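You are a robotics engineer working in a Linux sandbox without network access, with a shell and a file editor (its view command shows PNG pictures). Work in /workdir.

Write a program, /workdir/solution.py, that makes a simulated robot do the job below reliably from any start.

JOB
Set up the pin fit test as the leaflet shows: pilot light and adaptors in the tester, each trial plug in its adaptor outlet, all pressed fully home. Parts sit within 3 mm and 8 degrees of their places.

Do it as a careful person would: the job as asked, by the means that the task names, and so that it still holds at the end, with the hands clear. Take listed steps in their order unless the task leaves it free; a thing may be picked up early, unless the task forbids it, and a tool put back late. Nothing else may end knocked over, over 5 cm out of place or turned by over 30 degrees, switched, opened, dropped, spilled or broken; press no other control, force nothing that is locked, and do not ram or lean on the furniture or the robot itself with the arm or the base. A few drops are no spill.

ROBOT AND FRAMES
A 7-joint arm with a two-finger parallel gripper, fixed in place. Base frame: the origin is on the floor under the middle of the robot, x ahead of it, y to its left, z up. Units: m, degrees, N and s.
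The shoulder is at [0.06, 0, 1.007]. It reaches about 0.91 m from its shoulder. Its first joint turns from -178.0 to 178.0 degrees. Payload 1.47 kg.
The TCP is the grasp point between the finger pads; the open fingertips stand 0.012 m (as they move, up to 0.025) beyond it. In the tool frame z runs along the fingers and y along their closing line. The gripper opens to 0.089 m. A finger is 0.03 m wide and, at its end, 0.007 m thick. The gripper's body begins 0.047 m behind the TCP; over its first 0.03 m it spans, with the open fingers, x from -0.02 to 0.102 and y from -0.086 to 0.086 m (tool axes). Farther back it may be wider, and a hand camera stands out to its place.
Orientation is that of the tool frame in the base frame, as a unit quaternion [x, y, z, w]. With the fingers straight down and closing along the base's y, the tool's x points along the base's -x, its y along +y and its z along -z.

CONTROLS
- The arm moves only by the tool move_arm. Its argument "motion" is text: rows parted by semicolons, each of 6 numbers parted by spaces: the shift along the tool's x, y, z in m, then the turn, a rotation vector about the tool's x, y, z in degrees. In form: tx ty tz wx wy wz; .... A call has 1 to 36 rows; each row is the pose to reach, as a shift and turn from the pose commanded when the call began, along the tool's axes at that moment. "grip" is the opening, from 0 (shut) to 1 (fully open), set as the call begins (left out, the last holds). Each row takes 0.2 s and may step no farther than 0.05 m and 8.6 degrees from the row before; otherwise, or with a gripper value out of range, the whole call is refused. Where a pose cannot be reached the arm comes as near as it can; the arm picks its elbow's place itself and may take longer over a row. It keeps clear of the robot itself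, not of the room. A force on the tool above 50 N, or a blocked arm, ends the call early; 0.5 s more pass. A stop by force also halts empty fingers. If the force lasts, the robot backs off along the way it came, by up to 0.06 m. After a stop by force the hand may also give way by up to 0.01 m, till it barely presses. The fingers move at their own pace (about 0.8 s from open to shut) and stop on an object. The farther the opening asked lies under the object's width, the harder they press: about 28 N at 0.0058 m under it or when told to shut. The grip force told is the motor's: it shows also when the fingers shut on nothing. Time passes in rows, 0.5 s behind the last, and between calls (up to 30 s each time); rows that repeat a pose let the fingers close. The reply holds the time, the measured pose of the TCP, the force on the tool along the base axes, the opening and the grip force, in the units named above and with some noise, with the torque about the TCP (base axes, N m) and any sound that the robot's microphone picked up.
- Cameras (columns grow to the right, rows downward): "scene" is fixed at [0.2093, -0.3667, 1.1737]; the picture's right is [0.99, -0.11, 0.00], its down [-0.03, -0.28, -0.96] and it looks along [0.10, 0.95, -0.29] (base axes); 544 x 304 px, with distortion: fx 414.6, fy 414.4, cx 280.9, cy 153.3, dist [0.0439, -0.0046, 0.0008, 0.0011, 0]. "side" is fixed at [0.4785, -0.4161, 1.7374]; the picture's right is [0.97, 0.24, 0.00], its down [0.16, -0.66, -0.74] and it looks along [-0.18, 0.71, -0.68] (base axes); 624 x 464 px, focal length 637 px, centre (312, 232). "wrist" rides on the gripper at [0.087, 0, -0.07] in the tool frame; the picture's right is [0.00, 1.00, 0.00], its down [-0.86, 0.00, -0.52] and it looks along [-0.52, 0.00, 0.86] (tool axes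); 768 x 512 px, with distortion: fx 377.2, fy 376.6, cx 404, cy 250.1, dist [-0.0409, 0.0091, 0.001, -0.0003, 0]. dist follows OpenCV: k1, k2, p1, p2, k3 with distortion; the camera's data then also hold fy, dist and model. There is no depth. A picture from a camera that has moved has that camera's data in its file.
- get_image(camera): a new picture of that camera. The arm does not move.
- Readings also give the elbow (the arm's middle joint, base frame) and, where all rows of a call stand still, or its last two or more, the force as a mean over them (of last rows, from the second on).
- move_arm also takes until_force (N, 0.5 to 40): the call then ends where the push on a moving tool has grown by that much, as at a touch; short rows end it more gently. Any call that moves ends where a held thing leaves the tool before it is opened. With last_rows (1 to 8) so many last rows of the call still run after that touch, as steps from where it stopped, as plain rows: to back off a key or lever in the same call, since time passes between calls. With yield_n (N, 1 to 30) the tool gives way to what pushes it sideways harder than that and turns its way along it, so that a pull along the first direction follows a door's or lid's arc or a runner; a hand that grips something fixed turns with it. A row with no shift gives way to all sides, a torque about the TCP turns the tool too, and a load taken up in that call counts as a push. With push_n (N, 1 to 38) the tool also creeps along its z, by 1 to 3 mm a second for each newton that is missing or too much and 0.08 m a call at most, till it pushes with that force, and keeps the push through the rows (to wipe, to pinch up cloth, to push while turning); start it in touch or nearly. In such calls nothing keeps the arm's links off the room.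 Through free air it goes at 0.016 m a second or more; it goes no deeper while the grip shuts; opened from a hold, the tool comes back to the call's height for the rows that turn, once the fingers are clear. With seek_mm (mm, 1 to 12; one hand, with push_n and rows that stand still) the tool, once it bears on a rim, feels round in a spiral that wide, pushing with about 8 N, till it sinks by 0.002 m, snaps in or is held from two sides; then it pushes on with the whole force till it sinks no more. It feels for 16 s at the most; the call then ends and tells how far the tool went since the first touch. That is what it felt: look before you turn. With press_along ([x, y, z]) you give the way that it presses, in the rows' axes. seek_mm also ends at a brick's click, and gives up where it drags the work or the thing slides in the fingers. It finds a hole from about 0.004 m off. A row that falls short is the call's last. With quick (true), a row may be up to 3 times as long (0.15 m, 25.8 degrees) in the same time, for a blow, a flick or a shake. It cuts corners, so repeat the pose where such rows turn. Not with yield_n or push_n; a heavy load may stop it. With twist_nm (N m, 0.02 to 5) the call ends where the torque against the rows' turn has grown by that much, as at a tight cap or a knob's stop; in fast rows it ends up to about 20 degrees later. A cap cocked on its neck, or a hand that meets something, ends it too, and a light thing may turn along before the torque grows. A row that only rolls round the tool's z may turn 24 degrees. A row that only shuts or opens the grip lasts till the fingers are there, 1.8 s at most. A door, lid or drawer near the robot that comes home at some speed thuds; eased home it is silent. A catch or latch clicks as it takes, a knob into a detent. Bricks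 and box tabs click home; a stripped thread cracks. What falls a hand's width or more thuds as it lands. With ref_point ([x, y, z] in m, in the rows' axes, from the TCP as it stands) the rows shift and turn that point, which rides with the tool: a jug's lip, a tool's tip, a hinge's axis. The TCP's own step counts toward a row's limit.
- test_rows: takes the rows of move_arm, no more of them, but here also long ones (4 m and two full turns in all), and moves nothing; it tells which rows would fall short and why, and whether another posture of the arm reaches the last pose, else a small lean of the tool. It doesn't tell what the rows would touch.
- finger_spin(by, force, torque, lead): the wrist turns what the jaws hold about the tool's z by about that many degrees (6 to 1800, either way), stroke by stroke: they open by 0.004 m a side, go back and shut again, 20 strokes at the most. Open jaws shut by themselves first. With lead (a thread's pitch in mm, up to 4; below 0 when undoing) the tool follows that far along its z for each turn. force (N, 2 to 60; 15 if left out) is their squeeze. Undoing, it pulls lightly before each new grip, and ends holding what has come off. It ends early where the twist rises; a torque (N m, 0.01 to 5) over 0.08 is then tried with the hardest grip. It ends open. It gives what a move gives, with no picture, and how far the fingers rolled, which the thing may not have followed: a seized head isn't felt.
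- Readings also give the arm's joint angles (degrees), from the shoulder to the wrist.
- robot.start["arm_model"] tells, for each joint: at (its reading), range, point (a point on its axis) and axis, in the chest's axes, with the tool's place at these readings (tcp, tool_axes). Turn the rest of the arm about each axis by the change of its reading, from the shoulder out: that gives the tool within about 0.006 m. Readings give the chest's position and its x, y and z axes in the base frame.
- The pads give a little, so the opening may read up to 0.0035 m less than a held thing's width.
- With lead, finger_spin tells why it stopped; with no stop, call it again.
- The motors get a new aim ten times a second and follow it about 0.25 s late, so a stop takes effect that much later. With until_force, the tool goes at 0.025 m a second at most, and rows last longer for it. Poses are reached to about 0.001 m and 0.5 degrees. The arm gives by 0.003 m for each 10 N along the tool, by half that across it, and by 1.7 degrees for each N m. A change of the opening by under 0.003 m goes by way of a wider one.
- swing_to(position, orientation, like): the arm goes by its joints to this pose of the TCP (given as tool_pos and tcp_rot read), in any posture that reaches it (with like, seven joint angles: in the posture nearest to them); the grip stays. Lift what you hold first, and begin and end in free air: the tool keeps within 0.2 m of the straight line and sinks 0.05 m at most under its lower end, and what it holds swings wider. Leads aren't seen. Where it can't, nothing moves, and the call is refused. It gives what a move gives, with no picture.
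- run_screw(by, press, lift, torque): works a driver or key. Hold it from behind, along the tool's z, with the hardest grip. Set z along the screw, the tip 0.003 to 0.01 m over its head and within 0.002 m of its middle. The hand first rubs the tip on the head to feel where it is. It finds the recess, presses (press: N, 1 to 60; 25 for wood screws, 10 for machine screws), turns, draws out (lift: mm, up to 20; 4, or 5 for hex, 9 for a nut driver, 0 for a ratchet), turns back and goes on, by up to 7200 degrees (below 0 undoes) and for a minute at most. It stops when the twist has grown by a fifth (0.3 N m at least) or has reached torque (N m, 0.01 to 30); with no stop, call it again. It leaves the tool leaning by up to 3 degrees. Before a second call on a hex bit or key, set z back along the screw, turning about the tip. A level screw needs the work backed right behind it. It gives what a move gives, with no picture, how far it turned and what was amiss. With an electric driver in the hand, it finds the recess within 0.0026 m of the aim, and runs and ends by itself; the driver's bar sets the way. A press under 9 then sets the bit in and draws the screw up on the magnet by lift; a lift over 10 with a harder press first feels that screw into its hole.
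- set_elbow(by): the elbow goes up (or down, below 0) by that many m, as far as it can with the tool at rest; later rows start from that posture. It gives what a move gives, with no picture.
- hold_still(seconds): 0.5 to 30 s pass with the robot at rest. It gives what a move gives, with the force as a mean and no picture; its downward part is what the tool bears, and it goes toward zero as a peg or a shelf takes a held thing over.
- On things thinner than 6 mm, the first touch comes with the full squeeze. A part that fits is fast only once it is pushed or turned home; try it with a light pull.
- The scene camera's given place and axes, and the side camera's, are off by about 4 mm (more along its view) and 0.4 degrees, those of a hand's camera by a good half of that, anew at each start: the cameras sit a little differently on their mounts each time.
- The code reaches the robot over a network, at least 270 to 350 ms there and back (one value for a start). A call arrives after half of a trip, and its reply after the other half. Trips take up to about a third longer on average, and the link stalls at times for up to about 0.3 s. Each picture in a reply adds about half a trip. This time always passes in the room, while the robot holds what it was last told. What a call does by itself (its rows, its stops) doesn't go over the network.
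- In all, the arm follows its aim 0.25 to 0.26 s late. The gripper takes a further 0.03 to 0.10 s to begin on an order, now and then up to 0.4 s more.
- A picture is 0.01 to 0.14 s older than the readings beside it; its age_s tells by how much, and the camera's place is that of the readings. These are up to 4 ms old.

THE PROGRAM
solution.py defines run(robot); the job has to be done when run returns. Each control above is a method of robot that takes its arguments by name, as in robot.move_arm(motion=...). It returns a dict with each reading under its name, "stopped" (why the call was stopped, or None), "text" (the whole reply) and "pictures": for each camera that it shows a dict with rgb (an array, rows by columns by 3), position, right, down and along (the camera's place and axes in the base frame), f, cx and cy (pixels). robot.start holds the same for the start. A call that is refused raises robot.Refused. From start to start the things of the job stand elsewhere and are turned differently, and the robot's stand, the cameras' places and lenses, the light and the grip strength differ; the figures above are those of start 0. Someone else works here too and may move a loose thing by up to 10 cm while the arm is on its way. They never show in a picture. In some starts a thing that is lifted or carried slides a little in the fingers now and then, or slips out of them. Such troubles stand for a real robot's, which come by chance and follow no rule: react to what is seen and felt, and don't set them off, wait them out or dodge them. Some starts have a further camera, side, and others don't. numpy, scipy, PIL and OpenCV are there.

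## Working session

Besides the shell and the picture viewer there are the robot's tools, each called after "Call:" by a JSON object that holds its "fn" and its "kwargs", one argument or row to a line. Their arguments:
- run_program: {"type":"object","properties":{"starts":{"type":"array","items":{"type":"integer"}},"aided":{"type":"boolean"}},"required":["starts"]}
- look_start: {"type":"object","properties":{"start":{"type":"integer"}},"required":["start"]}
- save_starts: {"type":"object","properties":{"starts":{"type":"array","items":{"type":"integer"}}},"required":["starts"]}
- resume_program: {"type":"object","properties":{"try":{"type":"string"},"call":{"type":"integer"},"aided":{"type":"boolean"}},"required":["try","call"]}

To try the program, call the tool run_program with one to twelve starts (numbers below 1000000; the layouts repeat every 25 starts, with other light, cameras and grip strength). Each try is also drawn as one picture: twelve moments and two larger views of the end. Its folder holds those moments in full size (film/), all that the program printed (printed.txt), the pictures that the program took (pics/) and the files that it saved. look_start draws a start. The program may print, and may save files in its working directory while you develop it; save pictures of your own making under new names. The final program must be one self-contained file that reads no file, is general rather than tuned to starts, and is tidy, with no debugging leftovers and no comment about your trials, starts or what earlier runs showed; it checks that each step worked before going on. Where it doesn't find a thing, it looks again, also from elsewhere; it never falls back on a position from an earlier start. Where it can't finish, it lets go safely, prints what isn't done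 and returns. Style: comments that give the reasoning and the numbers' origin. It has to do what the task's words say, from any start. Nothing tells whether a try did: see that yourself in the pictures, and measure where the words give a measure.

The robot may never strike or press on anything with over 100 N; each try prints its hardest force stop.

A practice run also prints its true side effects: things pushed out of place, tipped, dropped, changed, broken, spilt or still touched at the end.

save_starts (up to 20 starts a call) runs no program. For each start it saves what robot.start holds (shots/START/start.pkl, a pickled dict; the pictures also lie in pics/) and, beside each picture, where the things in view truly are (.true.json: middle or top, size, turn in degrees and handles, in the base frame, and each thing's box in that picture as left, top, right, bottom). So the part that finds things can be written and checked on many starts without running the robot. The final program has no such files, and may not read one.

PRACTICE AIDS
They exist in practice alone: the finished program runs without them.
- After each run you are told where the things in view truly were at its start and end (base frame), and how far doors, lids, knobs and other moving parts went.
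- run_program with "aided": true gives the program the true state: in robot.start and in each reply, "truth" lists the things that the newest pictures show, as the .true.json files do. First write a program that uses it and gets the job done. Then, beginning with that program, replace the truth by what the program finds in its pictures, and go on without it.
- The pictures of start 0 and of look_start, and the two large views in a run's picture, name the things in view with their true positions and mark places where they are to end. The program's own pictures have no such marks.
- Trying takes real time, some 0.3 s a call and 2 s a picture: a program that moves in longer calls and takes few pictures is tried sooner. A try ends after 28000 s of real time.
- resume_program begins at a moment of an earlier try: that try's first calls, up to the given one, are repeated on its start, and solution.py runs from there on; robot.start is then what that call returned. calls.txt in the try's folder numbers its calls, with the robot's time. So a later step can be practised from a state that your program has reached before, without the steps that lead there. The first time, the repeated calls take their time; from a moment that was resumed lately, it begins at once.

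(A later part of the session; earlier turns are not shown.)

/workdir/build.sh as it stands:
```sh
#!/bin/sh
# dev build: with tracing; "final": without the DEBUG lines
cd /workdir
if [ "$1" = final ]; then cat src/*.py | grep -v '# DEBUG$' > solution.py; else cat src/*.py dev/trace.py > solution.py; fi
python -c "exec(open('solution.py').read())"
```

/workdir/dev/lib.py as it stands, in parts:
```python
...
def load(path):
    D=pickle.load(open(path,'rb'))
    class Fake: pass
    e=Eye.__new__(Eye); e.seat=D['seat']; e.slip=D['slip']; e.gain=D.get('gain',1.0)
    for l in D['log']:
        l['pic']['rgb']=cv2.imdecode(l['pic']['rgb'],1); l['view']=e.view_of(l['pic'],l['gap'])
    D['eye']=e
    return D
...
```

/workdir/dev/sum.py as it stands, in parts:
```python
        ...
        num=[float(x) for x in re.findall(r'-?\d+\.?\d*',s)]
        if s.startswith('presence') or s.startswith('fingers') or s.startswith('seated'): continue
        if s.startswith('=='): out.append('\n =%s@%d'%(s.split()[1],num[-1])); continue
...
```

Call:
{"fn": "run_program", "kwargs": {
  "starts": [1000,1002,1003,1005,1006,1007,1008,1009,1011,1012]
}}

```text
start 1000: the program ran to its end; ended at 1653 s after 977 calls; force stops 0; side effects: none; picture: runs/019_start1000/film.png
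truly, at the start (base frame, m): orange pilot light middle [0.22, 0.508, 0.786], turned -49.0 degrees; white twin adaptor middle [0.123, 0.74, 0.772], turned 104.0 degrees; black twin adaptor middle [0.545, 0.406, 0.772], turned -121.0 degrees; blue trial plug middle [0.223, 0.59, 0.77], turned -172.0 degrees; green trial plug middle [0.407, 0.294, 0.779], turned -16.0 degrees; yellow trial plug middle [0.419, 0.431, 0.77], turned -58.0 degrees; red trial plug middle [0.16, 0.542, 0.779], turned -83.0 degrees; pin fit tester middle [0.352, 0.579, 0.78], turned -45.0 degrees; pin fit test work board middle [0.318, 0.545, 0.765], turned -45.0 degrees; pin fit test leaflet middle [0.491, 0.657, 0.883], turned -45.0 degrees
truly, at the end (base frame, m): orange pilot light middle [0.341, 0.568, 0.807], turned -46.0 degrees; white twin adaptor middle [0.306, 0.626, 0.804], turned -45.0 degrees; black twin adaptor middle [0.4, 0.533, 0.804], turned -45.0 degrees; blue trial plug middle [0.318, 0.638, 0.839], turned 136.0 degrees; green trial plug middle [0.411, 0.545, 0.839], turned 135.0 degrees; yellow trial plug middle [0.294, 0.614, 0.839], turned 136.0 degrees; red trial plug middle [0.387, 0.521, 0.839], turned -45.0 degrees; pin fit tester middle [0.352, 0.579, 0.78], turned -45.0 degrees; pin fit test work board middle [0.318, 0.545, 0.765], turned -45.0 degrees; pin fit test leaflet middle [0.491, 0.658, 0.883], turned -45.0 degrees
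truly, parts that move: white sample box inner wall turns from 90 (shut) to 0 (open) degrees: 0 at the start, 0 to 0 on the way, 0 at the end; white sample box left front ear turns from 90 (shut) to 0 (open) degrees: -0 at the start, -0 to -0 on the way, -0 at the end; white sample box wall top turns from 90 (shut) to 0 (open) degrees: -0 at the start, -0 to -0 on the way, -0 at the end; white sample box front wall turns from 90 (shut) to 0 (open) degrees: -0 at the start, -0 to -0 on the way, -0 at the end; white sample box left side turns from 90 (shut) to 0 (open) degrees: -0 at the start, -0 to -0 on the way, -0 at the end; white sample box right front ear turns from 90 (shut) to 0 (open) degrees: -0 at the start, -0 to -0 on the way, -0 at the end
home 7 real 4349 MB 277

start 1002: the program ran to its end; ended at 1674 s after 1007 calls; force stops 0; side effects: none; picture: runs/019_start1002/film.png
truly, at the start (base frame, m): orange pilot light middle [0.319, 0.686, 0.786], turned -80.0 degrees; white twin adaptor middle [0.358, 0.589, 0.785], turned 19.0 degrees; black twin adaptor middle [0.567, 0.361, 0.78], turned 41.0 degrees; blue trial plug middle [0.409, 0.632, 0.77], turned -30.0 degrees; green trial plug middle [0.567, 0.201, 0.779], turned 22.0 degrees; yellow trial plug middle [0.617, 0.275, 0.77], turned -27.0 degrees; red trial plug middle [0.238, 0.688, 0.779], turned 154.0 degrees
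truly, at the end (base frame, m): orange pilot light middle [0.482, 0.497, 0.807], turned 134.0 degrees; white twin adaptor middle [0.448, 0.555, 0.804], turned -45.0 degrees; black twin adaptor middle [0.541, 0.462, 0.804], turned -45.0 degrees; blue trial plug middle [0.46, 0.567, 0.839], turned 134.0 degrees; green trial plug middle [0.553, 0.474, 0.839], turned -45.0 degrees; yellow trial plug middle [0.435, 0.543, 0.839], turned 134.0 degrees; red trial plug middle [0.528, 0.45, 0.839], turned 135.0 degrees; pin fit tester middle [0.493, 0.508, 0.78], turned -45.0 degrees; pin fit test work board middle [0.459, 0.474, 0.765], turned -45.0 degrees; pin fit test leaflet middle [0.632, 0.587, 0.883], turned -45.0 degrees
truly, parts that move: white sample box inner wall turns from 90 (shut) to 0 (open) degrees: 0 at the start, 0 to 0 on the way, 0 at the end; white sample box wall top turns from 90 (shut) to 0 (open) degrees: -0 at the start, -0 to -0 on the way, -0 at the end; white sample box left front ear turns from 90 (shut) to 0 (open) degrees: -0 at the start, -0 to -0 on the way, -0 at the end; white sample box front wall turns from 90 (shut) to 0 (open) degrees: -0 at the start, -0 to -0 on the way, -0 at the end; white sample box right front ear turns from 90 (shut) to 0 (open) degrees: -0 at the start, -0 to -0 on the way, -0 at the end; white sample box left side turns from 90 (shut) to 0 (open) degrees: -0 at the start, -0 to -0 on the way, -0 at the end; red wire root turns from -90 (shut) to 90 (open) degrees: -0 at the start, -0 to -0 on the way, -0 at the end; red wire turns from -90 (shut) to 90 (open) degrees: -0 at the start, -0 to -0 on the way, -0 at the end
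home 7 real 4701 MB 264

start 1003: the program ran to its end; ended at 1801 s after 1051 calls; force stops 0; side effects: none; picture: runs/019_start1003/film.png
truly, at the start (base frame, m): orange pilot light middle [0.344, 0.427, 0.774], turned -26.0 degrees; white twin adaptor middle [0.438, 0.36, 0.773], turned 125.0 degrees; black twin adaptor middle [0.564, 0.212, 0.772], turned 140.0 degrees; blue trial plug middle [0.392, 0.711, 0.764], turned 151.0 degrees; green trial plug middle [0.365, 0.508, 0.77], turned 90.0 degrees; yellow trial plug middle [0.66, 0.301, 0.768], turned 40.0 degrees; red trial plug middle [0.263, 0.653, 0.767], turned -70.0 degrees; pin fit test work board middle [0.459, 0.474, 0.765], turned -45.0 degrees; pin fit tester middle [0.493, 0.508, 0.78], turned -45.0 degrees
truly, at the end (base frame, m): orange pilot light middle [0.482, 0.497, 0.807], turned -45.0 degrees; white twin adaptor middle [0.448, 0.555, 0.804], turned -46.0 degrees; black twin adaptor middle [0.541, 0.462, 0.804], turned -45.0 degrees; blue trial plug middle [0.46, 0.567, 0.839], turned 134.0 degrees; green trial plug middle [0.553, 0.474, 0.839], turned 135.0 degrees; yellow trial plug middle [0.435, 0.543, 0.839], turned 135.0 degrees; red trial plug middle [0.529, 0.45, 0.839], turned -45.0 degrees; pin fit tester middle [0.493, 0.508, 0.78], turned -45.0 degrees; pin fit test work board middle [0.459, 0.474, 0.765], turned -45.0 degrees; pin fit test leaflet middle [0.632, 0.587, 0.883], turned -45.0 degrees
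truly, parts that move: white sample box inner wall turns from 90 (shut) to 0 (open) degrees: 0 at the start, 0 to 0 on the way, 0 at the end; white sample box wall top turns from 90 (shut) to 0 (open) degrees: -0 at the start, -0 to -0 on the way, -0 at the end; white sample box left front ear turns from 90 (shut) to 0 (open) degrees: -0 at the start, -0 to -0 on the way, -0 at the end; white sample box front wall turns from 90 (shut) to 0 (open) degrees: -0 at the start, -0 to -0 on the way, -0 at the end; white sample box right front ear turns from 90 (shut) to 0 (open) degrees: -0 at the start, -0 to -0 on the way, -0 at the end; white sample box left side turns from 90 (shut) to 0 (open) degrees: -0 at the start, -0 to -0 on the way, -0 at the end; red wire root turns from -90 (shut) to 90 (open) degrees: -0 at the start, -0 to -0 on the way, -0 at the end
home 7 real 4540 MB 265

start 1005: the program ran to its end; ended at 1342 s after 842 calls; force stops 1, the hardest at 50 N; side effects: none; picture: runs/019_start1005/film.png
truly, at the start (base frame, m): orange pilot light middle [0.594, 0.287, 0.774], turned -13.0 degrees; white twin adaptor middle [0.136, 0.651, 0.766], turned 17.0 degrees; black twin adaptor middle [0.416, 0.381, 0.77], turned -63.0 degrees; blue trial plug middle [0.25, 0.552, 0.77], turned 75.0 degrees; green trial plug middle [0.628, 0.316, 0.779], turned -57.0 degrees; yellow trial plug middle [0.516, 0.412, 0.77], turned -45.0 degrees; red trial plug middle [0.196, 0.725, 0.779], turned 6.0 degrees; pin fit test work board middle [0.424, 0.509, 0.765], turned -45.0 degrees; pin fit tester middle [0.458, 0.543, 0.78], turned -45.0 degrees
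truly, at the end (base frame, m): orange pilot light middle [0.447, 0.532, 0.807], turned 135.0 degrees; white twin adaptor middle [0.412, 0.591, 0.804], turned -45.0 degrees; black twin adaptor middle [0.506, 0.498, 0.804], turned -45.0 degrees; blue trial plug middle [0.424, 0.603, 0.839], turned 135.0 degrees; green trial plug middle [0.517, 0.509, 0.839], turned 135.0 degrees; yellow trial plug middle [0.4, 0.578, 0.839], turned 135.0 degrees; red trial plug middle [0.493, 0.485, 0.839], turned -45.0 degrees; pin fit tester middle [0.458, 0.543, 0.78], turned -45.0 degrees; pin fit test work board middle [0.424, 0.509, 0.765], turned -45.0 degrees; pin fit test leaflet middle [0.597, 0.622, 0.883], turned -45.0 degrees
truly, parts that move: white sample box inner wall turns from 90 (shut) to 0 (open) degrees: 0 at the start, 0 to 0 on the way, 0 at the end; white sample box left front ear turns from 90 (shut) to 0 (open) degrees: -0 at the start, -0 to -0 on the way, -0 at the end; white sample box wall top turns from 90 (shut) to 0 (open) degrees: -0 at the start, -0 to -0 on the way, -0 at the end; white sample box front wall turns from 90 (shut) to 0 (open) degrees: -0 at the start, -0 to -0 on the way, -0 at the end; white sample box left side turns from 90 (shut) to 0 (open) degrees: -0 at the start, -0 to -0 on the way, -0 at the end; white sample box right front ear turns from 90 (shut) to 0 (open) degrees: -0 at the start, -0 to -0 on the way, -0 at the end; red wire turns from -90 (shut) to 90 (open) degrees: -0 at the start, -0 to -0 on the way, -0 at the end
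home 7 real 3181 MB 268

start 1006: the program ran to its end; ended at 1436 s after 858 calls; force stops 0; side effects: none; picture: runs/019_start1006/film.png
truly, at the start (base frame, m): orange pilot light middle [0.305, 0.728, 0.786], turned -51.0 degrees; white twin adaptor middle [0.19, 0.714, 0.766], turned 14.0 degrees; black twin adaptor middle [0.522, 0.252, 0.772], turned 149.0 degrees; blue trial plug middle [0.406, 0.482, 0.77], turned -154.0 degrees; green trial plug middle [0.32, 0.486, 0.77], turned 114.0 degrees; yellow trial plug middle [0.383, 0.384, 0.779], turned -179.0 degrees; red trial plug middle [0.425, 0.342, 0.764], turned -120.0 degrees; pin fit test work board middle [0.424, 0.509, 0.765], turned -45.0 degrees
truly, at the end (base frame, m): orange pilot light middle [0.447, 0.532, 0.807], turned -44.0 degrees; white twin adaptor middle [0.413, 0.59, 0.804], turned -46.0 degrees; black twin adaptor middle [0.506, 0.497, 0.804], turned -45.0 degrees; blue trial plug middle [0.424, 0.602, 0.839], turned 134.0 degrees; green trial plug middle [0.518, 0.509, 0.839], turned 135.0 degrees; yellow trial plug middle [0.4, 0.579, 0.839], turned -46.0 degrees; red trial plug middle [0.493, 0.485, 0.839], turned 136.0 degrees; pin fit tester middle [0.458, 0.543, 0.78], turned -45.0 degrees; pin fit test work board middle [0.424, 0.509, 0.765], turned -45.0 degrees; pin fit test leaflet middle [0.597, 0.622, 0.883], turned -45.0 degrees
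truly, parts that move: white sample box inner wall turns from 90 (shut) to 0 (open) degrees: 0 at the start, 0 to 0 on the way, 0 at the end; white sample box left front ear turns from 90 (shut) to 0 (open) degrees: -0 at the start, -0 to -0 on the way, -0 at the end; white sample box wall top turns from 90 (shut) to 0 (open) degrees: -0 at the start, -0 to -0 on the way, -0 at the end; white sample box front wall turns from 90 (shut) to 0 (open) degrees: -0 at the start, -0 to -0 on the way, -0 at the end; white sample box left side turns from 90 (shut) to 0 (open) degrees: -0 at the start, -0 to -0 on the way, -0 at the end; white sample box right front ear turns from 90 (shut) to 0 (open) degrees: -0 at the start, -0 to -0 on the way, -0 at the end; red wire root turns from -90 (shut) to 90 (open) degrees: -0 at the start, -0 to -0 on the way, -0 at the end; red wire turns from -90 (shut) to 90 (open) degrees: -0 at the start, -0 to -0 on the way, -0 at the end
home 7 real 3754 MB 270

start 1007: the program ran to its end; ended at 1548 s after 926 calls; force stops 0; side effects: none; picture: runs/019_start1007/film.png
truly, at the start (base frame, m): orange pilot light middle [0.442, 0.503, 0.786], turned 178.0 degrees; white twin adaptor middle [0.114, 0.542, 0.78], turned 88.0 degrees; black twin adaptor middle [0.338, 0.453, 0.779], turned -2.0 degrees; blue trial plug middle [0.259, 0.455, 0.77], turned 5.0 degrees; green trial plug middle [0.24, 0.525, 0.77], turned 37.0 degrees; yellow trial plug middle [0.49, 0.597, 0.77], turned -10.0 degrees; red trial plug middle [0.145, 0.683, 0.779], turned -14.0 degrees; pink plug pack middle [-0.04, 0.502, 0.759], turned 0.0 degrees; blue fuse pack middle [-0.04, 0.572, 0.759], turned 0.0 degrees; pin fit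 tester middle [0.34, 0.608, 0.78], turned 0.0 degrees; yellow clip pack middle [-0.04, 0.642, 0.759], turned 0.0 degrees; pin fit test work board middle [0.34, 0.56, 0.765], turned 0.0 degrees; white sample box inner wall middle [-0.116, 0.572, 0.751], turned to 0.0 degrees (shut 90.0, open 0.0); white sample box wall top middle [-0.14, 0.572, 0.751], turned to -0.0 degrees (shut 90.0, open 0.0); white sample box left front ear middle [-0.163, 0.479, 0.751], turned to -0.0 degrees (shut 90.0, open 0.0); white sample box front wall middle [-0.165, 0.572, 0.751], turned to -0.0 degrees (shut 90.0, open 0.0)
truly, at the end (base frame, m): orange pilot light middle [0.34, 0.592, 0.807], turned -179.0 degrees; white twin adaptor middle [0.274, 0.609, 0.804], turned 0.0 degrees; black twin adaptor middle [0.406, 0.609, 0.804], turned 0.0 degrees; blue trial plug middle [0.274, 0.626, 0.839], turned 179.0 degrees; green trial plug middle [0.406, 0.627, 0.839], turned -180.0 degrees; yellow trial plug middle [0.274, 0.592, 0.839], turned 180.0 degrees; red trial plug middle [0.406, 0.593, 0.839], turned 0.0 degrees; pin fit tester middle [0.34, 0.608, 0.78], turned 0.0 degrees; pin fit test work board middle [0.34, 0.56, 0.765], turned 0.0 degrees; pin fit test leaflet middle [0.382, 0.762, 0.883], turned 0.0 degrees
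truly, parts that move: white sample box inner wall turns from 90 (shut) to 0 (open) degrees: 0 at the start, 0 to 0 on the way, 0 at the end; white sample box wall top turns from 90 (shut) to 0 (open) degrees: -0 at the start, -0 to -0 on the way, -0 at the end; white sample box left front ear turns from 90 (shut) to 0 (open) degrees: -0 at the start, -0 to -0 on the way, -0 at the end; white sample box front wall turns from 90 (shut) to 0 (open) degrees: -0 at the start, -0 to -0 on the way, -0 at the end; white sample box right front ear turns from 90 (shut) to 0 (open) degrees: -0 at the start, -0 to -0 on the way, -0 at the end; white sample box left side turns from 90 (shut) to 0 (open) degrees: -0 at the start, -0 to -0 on the way, -0 at the end; red wire root turns from -90 (shut) to 90 (open) degrees: -0 at the start, -0 to -0 on the way, -0 at the end; red wire turns from -90 (shut) to 90 (open) degrees: -0 at the start, -0 to -0 on the way, -0 at the end
home 7 real 4387 MB 267

start 1008: the program ran to its end; ended at 1457 s after 902 calls; force stops 0; side effects: none; picture: runs/019_start1008/film.png
truly, at the start (base frame, m): orange pilot light middle [0.462, 0.289, 0.786], turned -141.0 degrees; white twin adaptor middle [0.344, 0.611, 0.778], turned 163.0 degrees; black twin adaptor middle [0.582, 0.132, 0.766], turned -55.0 degrees; blue trial plug middle [0.302, 0.472, 0.77], turned 68.0 degrees; green trial plug middle [0.329, 0.371, 0.77], turned 100.0 degrees; yellow trial plug middle [0.626, 0.224, 0.77], turned -29.0 degrees; red trial plug middle [0.437, 0.19, 0.779], turned -13.0 degrees; pin fit tester middle [0.458, 0.402, 0.78], turned -45.0 degrees; pin fit test work board middle [0.424, 0.368, 0.765], turned -45.0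 degrees; pin fit test leaflet middle [0.597, 0.481, 0.883], turned -45.0 degrees
truly, at the end (base frame, m): orange pilot light middle [0.447, 0.391, 0.807], turned -45.0 degrees; white twin adaptor middle [0.412, 0.449, 0.804], turned -45.0 degrees; black twin adaptor middle [0.506, 0.356, 0.804], turned -45.0 degrees; blue trial plug middle [0.424, 0.461, 0.839], turned 135.0 degrees; green trial plug middle [0.518, 0.368, 0.839], turned 134.0 degrees; yellow trial plug middle [0.4, 0.437, 0.839], turned 135.0 degrees; red trial plug middle [0.493, 0.344, 0.839], turned -45.0 degrees; pin fit tester middle [0.458, 0.402, 0.78], turned -45.0 degrees; pin fit test work board middle [0.424, 0.368, 0.765], turned -45.0 degrees; pin fit test leaflet middle [0.597, 0.481, 0.883], turned -45.0 degrees
truly, parts that move: white sample box inner wall turns from 90 (shut) to 0 (open) degrees: 0 at the start, 0 to 0 on the way, 0 at the end; white sample box wall top turns from 90 (shut) to 0 (open) degrees: -0 at the start, -0 to -0 on the way, -0 at the end; white sample box left front ear turns from 90 (shut) to 0 (open) degrees: -0 at the start, -0 to -0 on the way, -0 at the end; white sample box front wall turns from 90 (shut) to 0 (open) degrees: -0 at the start, -0 to -0 on the way, -0 at the end; white sample box right front ear turns from 90 (shut) to 0 (open) degrees: -0 at the start, -0 to -0 on the way, -0 at the end; white sample box left side turns from 90 (shut) to 0 (open) degrees: -0 at the start, -0 to -0 on the way, -0 at the end; red wire root turns from -90 (shut) to 90 (open) degrees: -0 at the start, -0 to -0 on the way, -0 at the end; red wire turns from -90 (shut) to 90 (open) degrees: -0 at the start, -0 to -0 on the way, -0 at the end
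home 7 real 3645 MB 266

start 1009: the program ran to its end; ended at 1385 s after 839 calls; force stops 0; side effects: none; picture: runs/019_start1009/film.png
truly, at the start (base frame, m): orange pilot light middle [0.144, 0.553, 0.774], turned 100.0 degrees; white twin adaptor middle [0.151, 0.71, 0.768], turned 160.0 degrees; black twin adaptor middle [0.539, 0.376, 0.785], turned 91.0 degrees; blue trial plug middle [0.292, 0.409, 0.766], turned -79.0 degrees; green trial plug middle [0.356, 0.4, 0.77], turned 111.0 degrees; yellow trial plug middle [0.542, 0.286, 0.779], turned 38.0 degrees; red trial plug middle [0.274, 0.497, 0.77], turned -66.0 degrees; pin fit test work board middle [0.354, 0.509, 0.765], turned -45.0 degrees; pin fit tester middle [0.387, 0.543, 0.78], turned -45.0 degrees
truly, at the end (base frame, m): orange pilot light middle [0.376, 0.532, 0.807], turned -45.0 degrees; white twin adaptor middle [0.342, 0.591, 0.804], turned -45.0 degrees; black twin adaptor middle [0.435, 0.497, 0.804], turned -45.0 degrees; blue trial plug middle [0.354, 0.603, 0.839], turned 135.0 degrees; green trial plug middle [0.447, 0.509, 0.839], turned 134.0 degrees; yellow trial plug middle [0.33, 0.579, 0.839], turned 135.0 degrees; red trial plug middle [0.422, 0.485, 0.839], turned 135.0 degrees; pin fit tester middle [0.388, 0.543, 0.78], turned -45.0 degrees; pin fit test work board middle [0.354, 0.509, 0.765], turned -45.0 degrees; pin fit test leaflet middle [0.526, 0.622, 0.883], turned -45.0 degrees
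truly, parts that move: white sample box inner wall turns from 90 (shut) to 0 (open) degrees: 0 at the start, 0 to 0 on the way, 0 at the end; white sample box left front ear turns from 90 (shut) to 0 (open) degrees: -0 at the start, -0 to -0 on the way, -0 at the end; white sample box wall top turns from 90 (shut) to 0 (open) degrees: -0 at the start, -0 to -0 on the way, -0 at the end; white sample box front wall turns from 90 (shut) to 0 (open) degrees: -0 at the start, -0 to -0 on the way, -0 at the end; white sample box left side turns from 90 (shut) to 0 (open) degrees: -0 at the start, -0 to -0 on the way, -0 at the end; white sample box right front ear turns from 90 (shut) to 0 (open) degrees: -0 at the start, -0 to -0 on the way, -0 at the end; red wire root turns from -90 (shut) to 90 (open) degrees: -0 at the start, -0 to -0 on the way, -0 at the end; red wire turns from -90 (shut) to 90 (open) degrees: -0 at the start, -0 to -0 on the way, -0 at the end
home 7 real 3464 MB 268

start 1011: the program ran to its end; ended at 1596 s after 997 calls; force stops 0; side effects: none; picture: runs/019_start1011/film.png
truly, at the start (base frame, m): orange pilot light middle [0.322, 0.41, 0.786], turned 50.0 degrees; white twin adaptor middle [0.143, 0.74, 0.768], turned 160.0 degrees; black twin adaptor middle [0.5, 0.464, 0.777], turned -44.0 degrees; blue trial plug middle [0.215, 0.636, 0.77], turned 35.0 degrees; green trial plug middle [0.427, 0.301, 0.77], turned 40.0 degrees; yellow trial plug middle [0.364, 0.341, 0.766], turned 107.0 degrees; red trial plug middle [0.334, 0.495, 0.787], turned 45.0 degrees; pin fit test work board middle [0.353, 0.509, 0.765], turned -45.0 degrees; pin fit tester middle [0.387, 0.543, 0.78], turned -45.0 degrees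; pin fit test leaflet middle [0.526, 0.622, 0.883], turned -45.0 degrees; pink plug pack middle [0.044, 0.737, 0.759], turned -45.0 degrees; blue fuse pack middle [0.093, 0.786, 0.759], turned -45.0 degrees
truly, at the end (base frame, m): orange pilot light middle [0.376, 0.532, 0.807], turned -45.0 degrees; white twin adaptor middle [0.342, 0.591, 0.804], turned -45.0 degrees; black twin adaptor middle [0.435, 0.498, 0.804], turned -45.0 degrees; blue trial plug middle [0.354, 0.603, 0.839], turned 135.0 degrees; green trial plug middle [0.447, 0.509, 0.839], turned 135.0 degrees; yellow trial plug middle [0.329, 0.578, 0.839], turned 134.0 degrees; red trial plug middle [0.423, 0.485, 0.839], turned 136.0 degrees; pin fit tester middle [0.387, 0.543, 0.78], turned -45.0 degrees; pin fit test work board middle [0.353, 0.509, 0.765], turned -45.0 degrees; pin fit test leaflet middle [0.526, 0.622, 0.883], turned -45.0 degrees
truly, parts that move: white sample box inner wall turns from 90 (shut) to 0 (open) degrees: 0 at the start, 0 to 0 on the way, 0 at the end; white sample box left front ear turns from 90 (shut) to 0 (open) degrees: -0 at the start, -0 to -0 on the way, -0 at the end; white sample box wall top turns from 90 (shut) to 0 (open) degrees: -0 at the start, -0 to -0 on the way, -0 at the end; white sample box front wall turns from 90 (shut) to 0 (open) degrees: -0 at the start, -0 to -0 on the way, -0 at the end; white sample box left side turns from 90 (shut) to 0 (open) degrees: -0 at the start, -0 to -0 on the way, -0 at the end; white sample box right front ear turns from 90 (shut) to 0 (open) degrees: -0 at the start, -0 to -0 on the way, -0 at the end; red wire root turns from -90 (shut) to 90 (open) degrees: -0 at the start, -0 to -0 on the way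, -0 at the end
home 7 real 4474 MB 269

start 1012: the program ran to its end; ended at 1636 s after 949 calls; force stops 0; side effects: none; picture: runs/019_start1012/film.png
truly, at the start (base frame, m): orange pilot light middle [0.587, 0.255, 0.786], turned -146.0 degrees; white twin adaptor middle [0.286, 0.556, 0.781], turned -135.0 degrees; black twin adaptor middle [0.564, 0.395, 0.78], turned -13.0 degrees; blue trial plug middle [0.283, 0.687, 0.77], turned -42.0 degrees; green trial plug middle [0.344, 0.335, 0.779], turned 41.0 degrees; yellow trial plug middle [0.435, 0.379, 0.77], turned 46.0 degrees; red trial plug middle [0.451, 0.256, 0.779], turned -52.0 degrees; pink plug pack middle [0.114, 0.666, 0.759], turned -45.0 degrees; blue fuse pack middle [0.164, 0.716, 0.759], turned -45.0 degrees; white sample box left front ear middle [0.011, 0.737, 0.751], turned to -0.0 degrees (shut 90.0, open 0.0); white sample box inner wall middle [0.11, 0.769, 0.751], turned to 0.0 degrees (shut 90.0, open 0.0); white sample box wall top middle [0.093, 0.786, 0.751], turned to -0.0 degrees (shut 90.0, open 0.0); yellow clip pack middle [0.213, 0.765, 0.759], turned -45.0 degrees; white sample box front wall middle [0.075, 0.804, 0.751], turned to -0.0 degrees (shut 90.0, open 0.0); pin fit test work board middle [0.424, 0.439, 0.765], turned -45.0 degrees
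truly, at the end (base frame, m): orange pilot light middle [0.447, 0.461, 0.807], turned 136.0 degrees; white twin adaptor middle [0.412, 0.52, 0.804], turned -45.0 degrees; black twin adaptor middle [0.506, 0.427, 0.804], turned -45.0 degrees; blue trial plug middle [0.424, 0.532, 0.839], turned 135.0 degrees; green trial plug middle [0.517, 0.439, 0.839], turned -45.0 degrees; yellow trial plug middle [0.4, 0.508, 0.839], turned 136.0 degrees; red trial plug middle [0.493, 0.414, 0.839], turned -45.0 degrees; pin fit tester middle [0.458, 0.473, 0.78], turned -45.0 degrees; pin fit test work board middle [0.424, 0.439, 0.765], turned -45.0 degrees; pin fit test leaflet middle [0.622, 0.527, 0.883], turned -46.0 degrees
truly, parts that move: white sample box left front ear turns from 90 (shut) to 0 (open) degrees: -0 at the start, -0 to -0 on the way, -0 at the end; white sample box inner wall turns from 90 (shut) to 0 (open) degrees: 0 at the start, 0 to 0 on the way, 0 at the end; white sample box wall top turns from 90 (shut) to 0 (open) degrees: -0 at the start, -0 to -0 on the way, -0 at the end; white sample box front wall turns from 90 (shut) to 0 (open) degrees: -0 at the start, -0 to -0 on the way, -0 at the end; white sample box right front ear turns from 90 (shut) to 0 (open) degrees: -0 at the start, -0 to -0 on the way, -0 at the end; white sample box left side turns from 90 (shut) to 0 (open) degrees: -0 at the start, -0 to -0 on the way, -0 at the end; kitchen scale tare button slides from 0 (shut) to 2 (open) mm: -0 at the start, -0 to -0 on the way, -0 at the end
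home 7 real 4260 MB 264
```

```bash
cd /workdir; head -3 runs/019_start1012/notes.txt; grep -h -A4 '"pin fit test leaflet"' shots/12/pics/*.true.json 2>/dev/null | tr -d ' \n' | cut -c1-200; echo; python - <<'EOF'
import pickle,glob,json
for f in glob.glob('/workdir/shots/12/**/*.true.json',recursive=True):
    d=json.load(open(f)); d=d if isinstance(d,list) else d.get('things',d)
    print(f,[ (t.get('centre'),t.get('turn_deg',t.get('turn'))) for t in d if 'leaflet' in t['name']])
EOF
sed -i "s/if s.startswith('presence') or/if s.startswith('inward') or (s.startswith('twin') and num[0]>15) or (s.startswith('wider') and 'taken' not in s) or s.startswith('presence') or/" dev/sum.py; python dev/sum.py 019
```

```text
tester 0.83 152
fingers [0.09 0.2  0.18] 5e-05
tester 152 12 0.032
{"time_s":0.0,"things":[{"name":"orangepilotlight","centre":[0.587,0.255,0.786],"size":[0.028,0.028,0.049],"yaw":-146.0,"tilt":0,"foot_top_z":[0.762,0.811],"box":[381,245,399,270]},{"name":"whitetwina

/workdir/shots/12/pics/000_wrist.true.json [([0.622, 0.527, 0.883], None)]
/workdir/shots/12/pics/000_side.true.json [([0.622, 0.527, 0.883], None)]
/workdir/shots/12/pics/000_scene.true.json [([0.622, 0.527, 0.883], None)]
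# 019_start1000 
 =pilot@58; outlet 28 29 30 [ -43 -145 -3]; ok
 =white@284; outlet 66 31 7 [-278 -53 -19]; ok
 =black@462; outlet 36 17 15 [263 13 -19]; ok
 =blue@637; ground 27 15 15 [-105 -80 -28]; hole 27 14 75 [ 76 -116 -28]; outlet 16 1 0 [-225 -104 3]; ok
 =green@1046; outlet 16 0 0 [ 240 -164 -11]; ok
 =yellow@1203; hole 27 8 83 [150 -67 -28]; outlet 27 0 0 [ 149 -104 4]; ok
 =red@1493; outlet 27 0 0 [-110 -164 -11]; ok; final [0.29, 0.43, 0.53, 0.58, 0.65]
# 019_start1002 
 =pilot@64; outlet 28 22 22 [-249 1 -4]; in hand 0.41 0.41 [ 0.6 0. -0.2] [2.7 1. 6.4]; touch [ 0.6 0.9 -0. ] [-0.5 -0.6 4.1]; ok
 =white@290; outlet 66 4 0 [-152 -41 -6]; in hand 0.63 0.2 [ 1. -0.1 4.8] [ 0. 0.7 -0. ]; ok
 =black@464; the yellow plug may have been moved; outlet 36 14 15 [153 -56 -11]; ok
 =blue@640; drawing the blue plug into the open*; ground 58 15 15 [-136 5 -28]; outlet 27 15 75 [ -88 -115 -28]; ok
 =green@1098; outlet 16 1 0 [ 269 -167 -12]; in hand 0.53 0.53 [1.4 0.1 2. ] [0. 0.4 0. ]; ok
 =yellow@1245; ground 27 1 0 [254 -86 -28]; in hand 0.49 0.47 [-0.1 0.1 0.1] [0. 6.2 0. ]; outlet 27 15 75 [ 60 -115 -28]; ok
 =red@1506; outlet 27 8 8 [-308 -55 -11]; in hand 0.52 0.5 [ 0.1 -0. 2. ] [ 0. -0.9 -0. ]; ok; final [0.38, 0.41, 0.6, 0.62, 0.68]
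# 019_start1003 
 =pilot@61; outlet 28 30 30 [ -48 -165 -15]; in hand 0.45 0.45 [ 0.2 -0. -0.7] [5.6 1.4 9.5]; ok
 =white@271; outlet 66 34 23 [ 65 -150 -18]; ok
 =black@449; outlet 66 35 15 [ 259 -166 -19]; in hand 0.56 0.53 [ 1.9 -0.1 2.6] [-0. 2.6 0. ]; touch [0.1 0.1 1.7] [-0. -0.6 5.3]; borne [0.1 0.1 1.7] [0.6 0.1 7.2]; sought [-2.4 2.6 -7. ] [ 0.2 -0.2 6.8]; in [-2.5 2.3 -7.3] [-0.1 0.4 11.1]; press touch [ 1.5 -0.6 7.5] [ 0.6 -0.9 3.6]; ok
 =blue@635; ground 58 22 22 [-208 70 -34]; outlet 16 52 38 [ 75 -100 -22]; touch [0.5 0.8 1. ] [-0.3 -0.5 3.9]; borne [0.1 0.8 0.9] [ 0. -0.6 7.1]; sought [ 4.3 -4.7 -7.8] [-0.5 -0.6 7.3]; press touch [-0.6 1. 7.5] [-1. 0.4 4.1]; ok
 =green@921; hole 27 8 83 [-86 -87 -28]; outlet 16 0 0 [ 149 -105 4]; ok
 =yellow@1183; ground 27 19 0 [274 -31 -33]; the yellow plug may have been moved; anew; ground 27 19 0 [274 -31 -33]; outlet 27 8 82 [ -75 -116 -27]; ok
 =red@1508; ground 58 44 15 [-272 -68 -34]; outlet 16 24 67 [133 -60 -22]; in hand 0.63 0.53 [ 2.2 -0. 1.7] [-0. 0.2 -0. ]; ok; final [0.39, 0.48, 0.63, 0.64, 0.71]
# 019_start1005 
 =pilot@57; outlet 28 7 8 [277 -87 -16]; borne [ 0.7 1.1 -2.8] [0.6 0.6 7.8]; sought [-0.3 -2.6 -7.1] [ 0.2 -0.9 7.5]; ok
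 =white@287; outlet 36 3 15 [-305 -152 -25]; ok
 =black@457; outlet 66 4 0 [ 85 -145 -20]; ok
 =blue@612; ground 58 76 15 [-147 -138 -28]; outlet 16 61 30 [ 75 -115 -22]; ok
 =green@892; outlet 16 0 0 [281 -43 -11]; ok
 =yellow@1044; outlet 27 15 75 [134 -62 -28]; ok
 =red@1183; outlet 27 15 15 [-314 -59 -11]; ok; final [0.4, 0.49, 0.64, 0.65, 0.71]
# 019_start1006 
 =pilot@61; outlet 28 22 23 [-239 21 -4]; in hand 0.47 0.47 [ 0.5 -0. -0.3] [2. 1.4 4.6]; ok
 =white@286; outlet 36 5 23 [-313 -69 -25]; ok
 =black@463; outlet 66 35 15 [ 252 -167 -19]; in hand 0.52 0.49 [-1.2 0.1 1.7] [-0.1 -3.1 0.1]; ok
 =blue@640; ground 58 0 0 [ -1 -79 -28]; outlet 27 15 75 [ 76 -101 -28]; tester 34 [-0.1  0.9 -0.6] -0.2; ok
 =green@936; outlet 27 23 68 [ -54 -132 -28]; ok
 =yellow@1079; outlet 27 0 0 [ 59 -168 -11]; in hand 0.41 0.41 [-0. 0. 0.3] [-0. -0.4 0. ]; ok
 =red@1239; outlet 27 29 75 [ 110 -170 -35]; ok; final [0.3, 0.39, 0.55, 0.57, 0.66]
# 019_start1007 
 =pilot@62; outlet 28 23 23 [ 102 -107 -3]; in hand 0.39 0.39 [ 0.4 -0. 0.1] [1.5 0.6 3.7]; ok
 =white@269; twin lead 0.5; outlet 66 22 38 [-226 -61 -13]; touch [ 0.6 0.1 -2. ] [2.3 1. 2.2]; ok
 =black@440; outlet 66 39 0 [ 0 -161 -14]; ok
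 =blue@611; outlet 27 45 67 [ -80 -164 -32]; ok
 =green@774; outlet 27 23 67 [-95 -91 -28]; pressed [-0.1 -0.6 1.5] [-0.5 -0.2 28.3] snap
 =yellow@921; low fit yellow plug 0.01; looking round for the yellow plug; drawing the yellow plug into the open*; hole 27 8 83 [138 -9 -27]; outlet 27 0 0 [-224 -105 4]; ok
 =red@1394; outlet 16 15 15 [-195 73 -11]; ok; final [0.29, 0.46, 0.54, 0.59, 0.68]
# 019_start1008 
 =pilot@58; outlet 28 29 30 [ 81 -79 -3]; in hand 0.55 0.55 [ 0.5 -0. -0.1] [-2.5 0.2 -4.3]; ok
 =white@263; ground 27 54 53 [-231 71 -14]; outlet 66 45 45 [ 75 -115 -18]; ok
 =black@549; outlet 66 18 0 [ 278 -103 -25]; ok
 =blue@706; ground 58 30 30 [-153 -59 -28]; outlet 27 15 75 [ 75 -115 -28]; ok
 =green@977; outlet 27 22 67 [ -66 -108 -28]; ok
 =yellow@1131; outlet 27 14 75 [246 -16 -28]; ok
 =red@1293; outlet 27 0 0 [ 135 -167 -11]; ok; final [0.38, 0.5, 0.62, 0.63, 0.71]
# 019_start1009 
 =pilot@58; outlet 28 30 30 [-179 -167 -16]; ok
 =white@268; ground 27 7 8 [-293 -55 -30]; outlet 66 68 22 [-106 -100 -18]; ok
 =black@566; outlet 66 5 0 [226 -13 -5]; ok
 =blue@737; outlet 27 45 60 [ 23 -172 -34]; ok
 =green@934; outlet 27 15 75 [ 82 -118 -28]; ok
 =yellow@1090; outlet 27 0 0 [291 -74 -11]; ok
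 =red@1235; outlet 27 15 75 [ -51 -122 -28]; refused; ok; final [0.36, 0.49, 0.61, 0.62, 0.68]
# 019_start1011 
 =pilot@56; outlet 28 22 23 [ 48 -142 -4]; ok
 =white@260; ground 27 15 15 [-320 -39 -30]; outlet 66 68 23 [ -76 -115 -18]; ok
 =black@540; outlet 36 5 23 [136 25 -13]; ok
 =blue@685; ground 58 15 15 [-180 -59 -28]; outlet 27 75 15 [ -75 -116 -28]; ok
 =green@951; outlet 27 15 75 [ 207 -145 -28]; the yellow plug may have been moved; anew; ground 58 15 15 [ 207 -145 -28]; outlet 27 15 75 [ -90 -116 -28]; ok
 =yellow@1271; outlet 27 54 15 [ 131 -159 -30]; ok
 =red@1429; outlet 16 15 60 [ -4 -68 -5]; in hand 0.4 0.4 [ 0.6 -0. -0.4] [-0. 1.3 0. ]; ok; final [0.36, 0.49, 0.59, 0.63, 0.69]
# 019_start1012 
 =pilot@60; outlet 28 22 23 [245 -65 -4]; in hand 0.5 0.5 [ 0.6 0. -0.6] [-2.8 1.6 -6.4]; ok
 =white@282; outlet 66 40 7 [-180 -70 -12]; ok
 =black@461; ground 66 23 23 [122 20 -18]; swing stopped: the held thing left the tool; the commanded pose is now the measured one; looking round for the black adaptor; outlet 66 10 75 [135 12 -18]; in hand 0.72 0.68 [-1.6 -0.1 0. ] [ 0.1 -6. -0.1]; press touch [0.1 1. 7. ] [-0.8 -0.1 3.4]; ok
 =blue@737; ground 16 19 38 [-284 25 -30]; outlet 16 60 30 [ -90 -116 -22]; ok
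 =green@1017; outlet 16 0 0 [ 16 -180 -11]; ok
 =yellow@1169; ground 58 1 0 [ 58 -84 -28]; gap 0.1 of 58.3 [-0.4 0.2 -0.1]; the fingers did not get hold of the yellow plug; low fit yellow plug 0.02; looking round for the yellow plug; outlet 27 15 75 [-35 -85 -28]; ok
 =red@1471; outlet 27 0 0 [ 148 -160 -11]; ok; final [0.36, 0.44, 0.6, 0.62, 0.69]
```

```bash
cd /workdir && export OMP_NUM_THREADS=1 OPENBLAS_NUM_THREADS=1 && ./build.sh final && grep -c DEBUG solution.py; python dev/lint.py; wc solution.py; cp solution.py /tmp/final_a.py; ls
```

```text
0
unused def run
  2132  15113 117588 solution.py
build.sh
dev
pics
runs
shots
solution.py
src
start0
v
```

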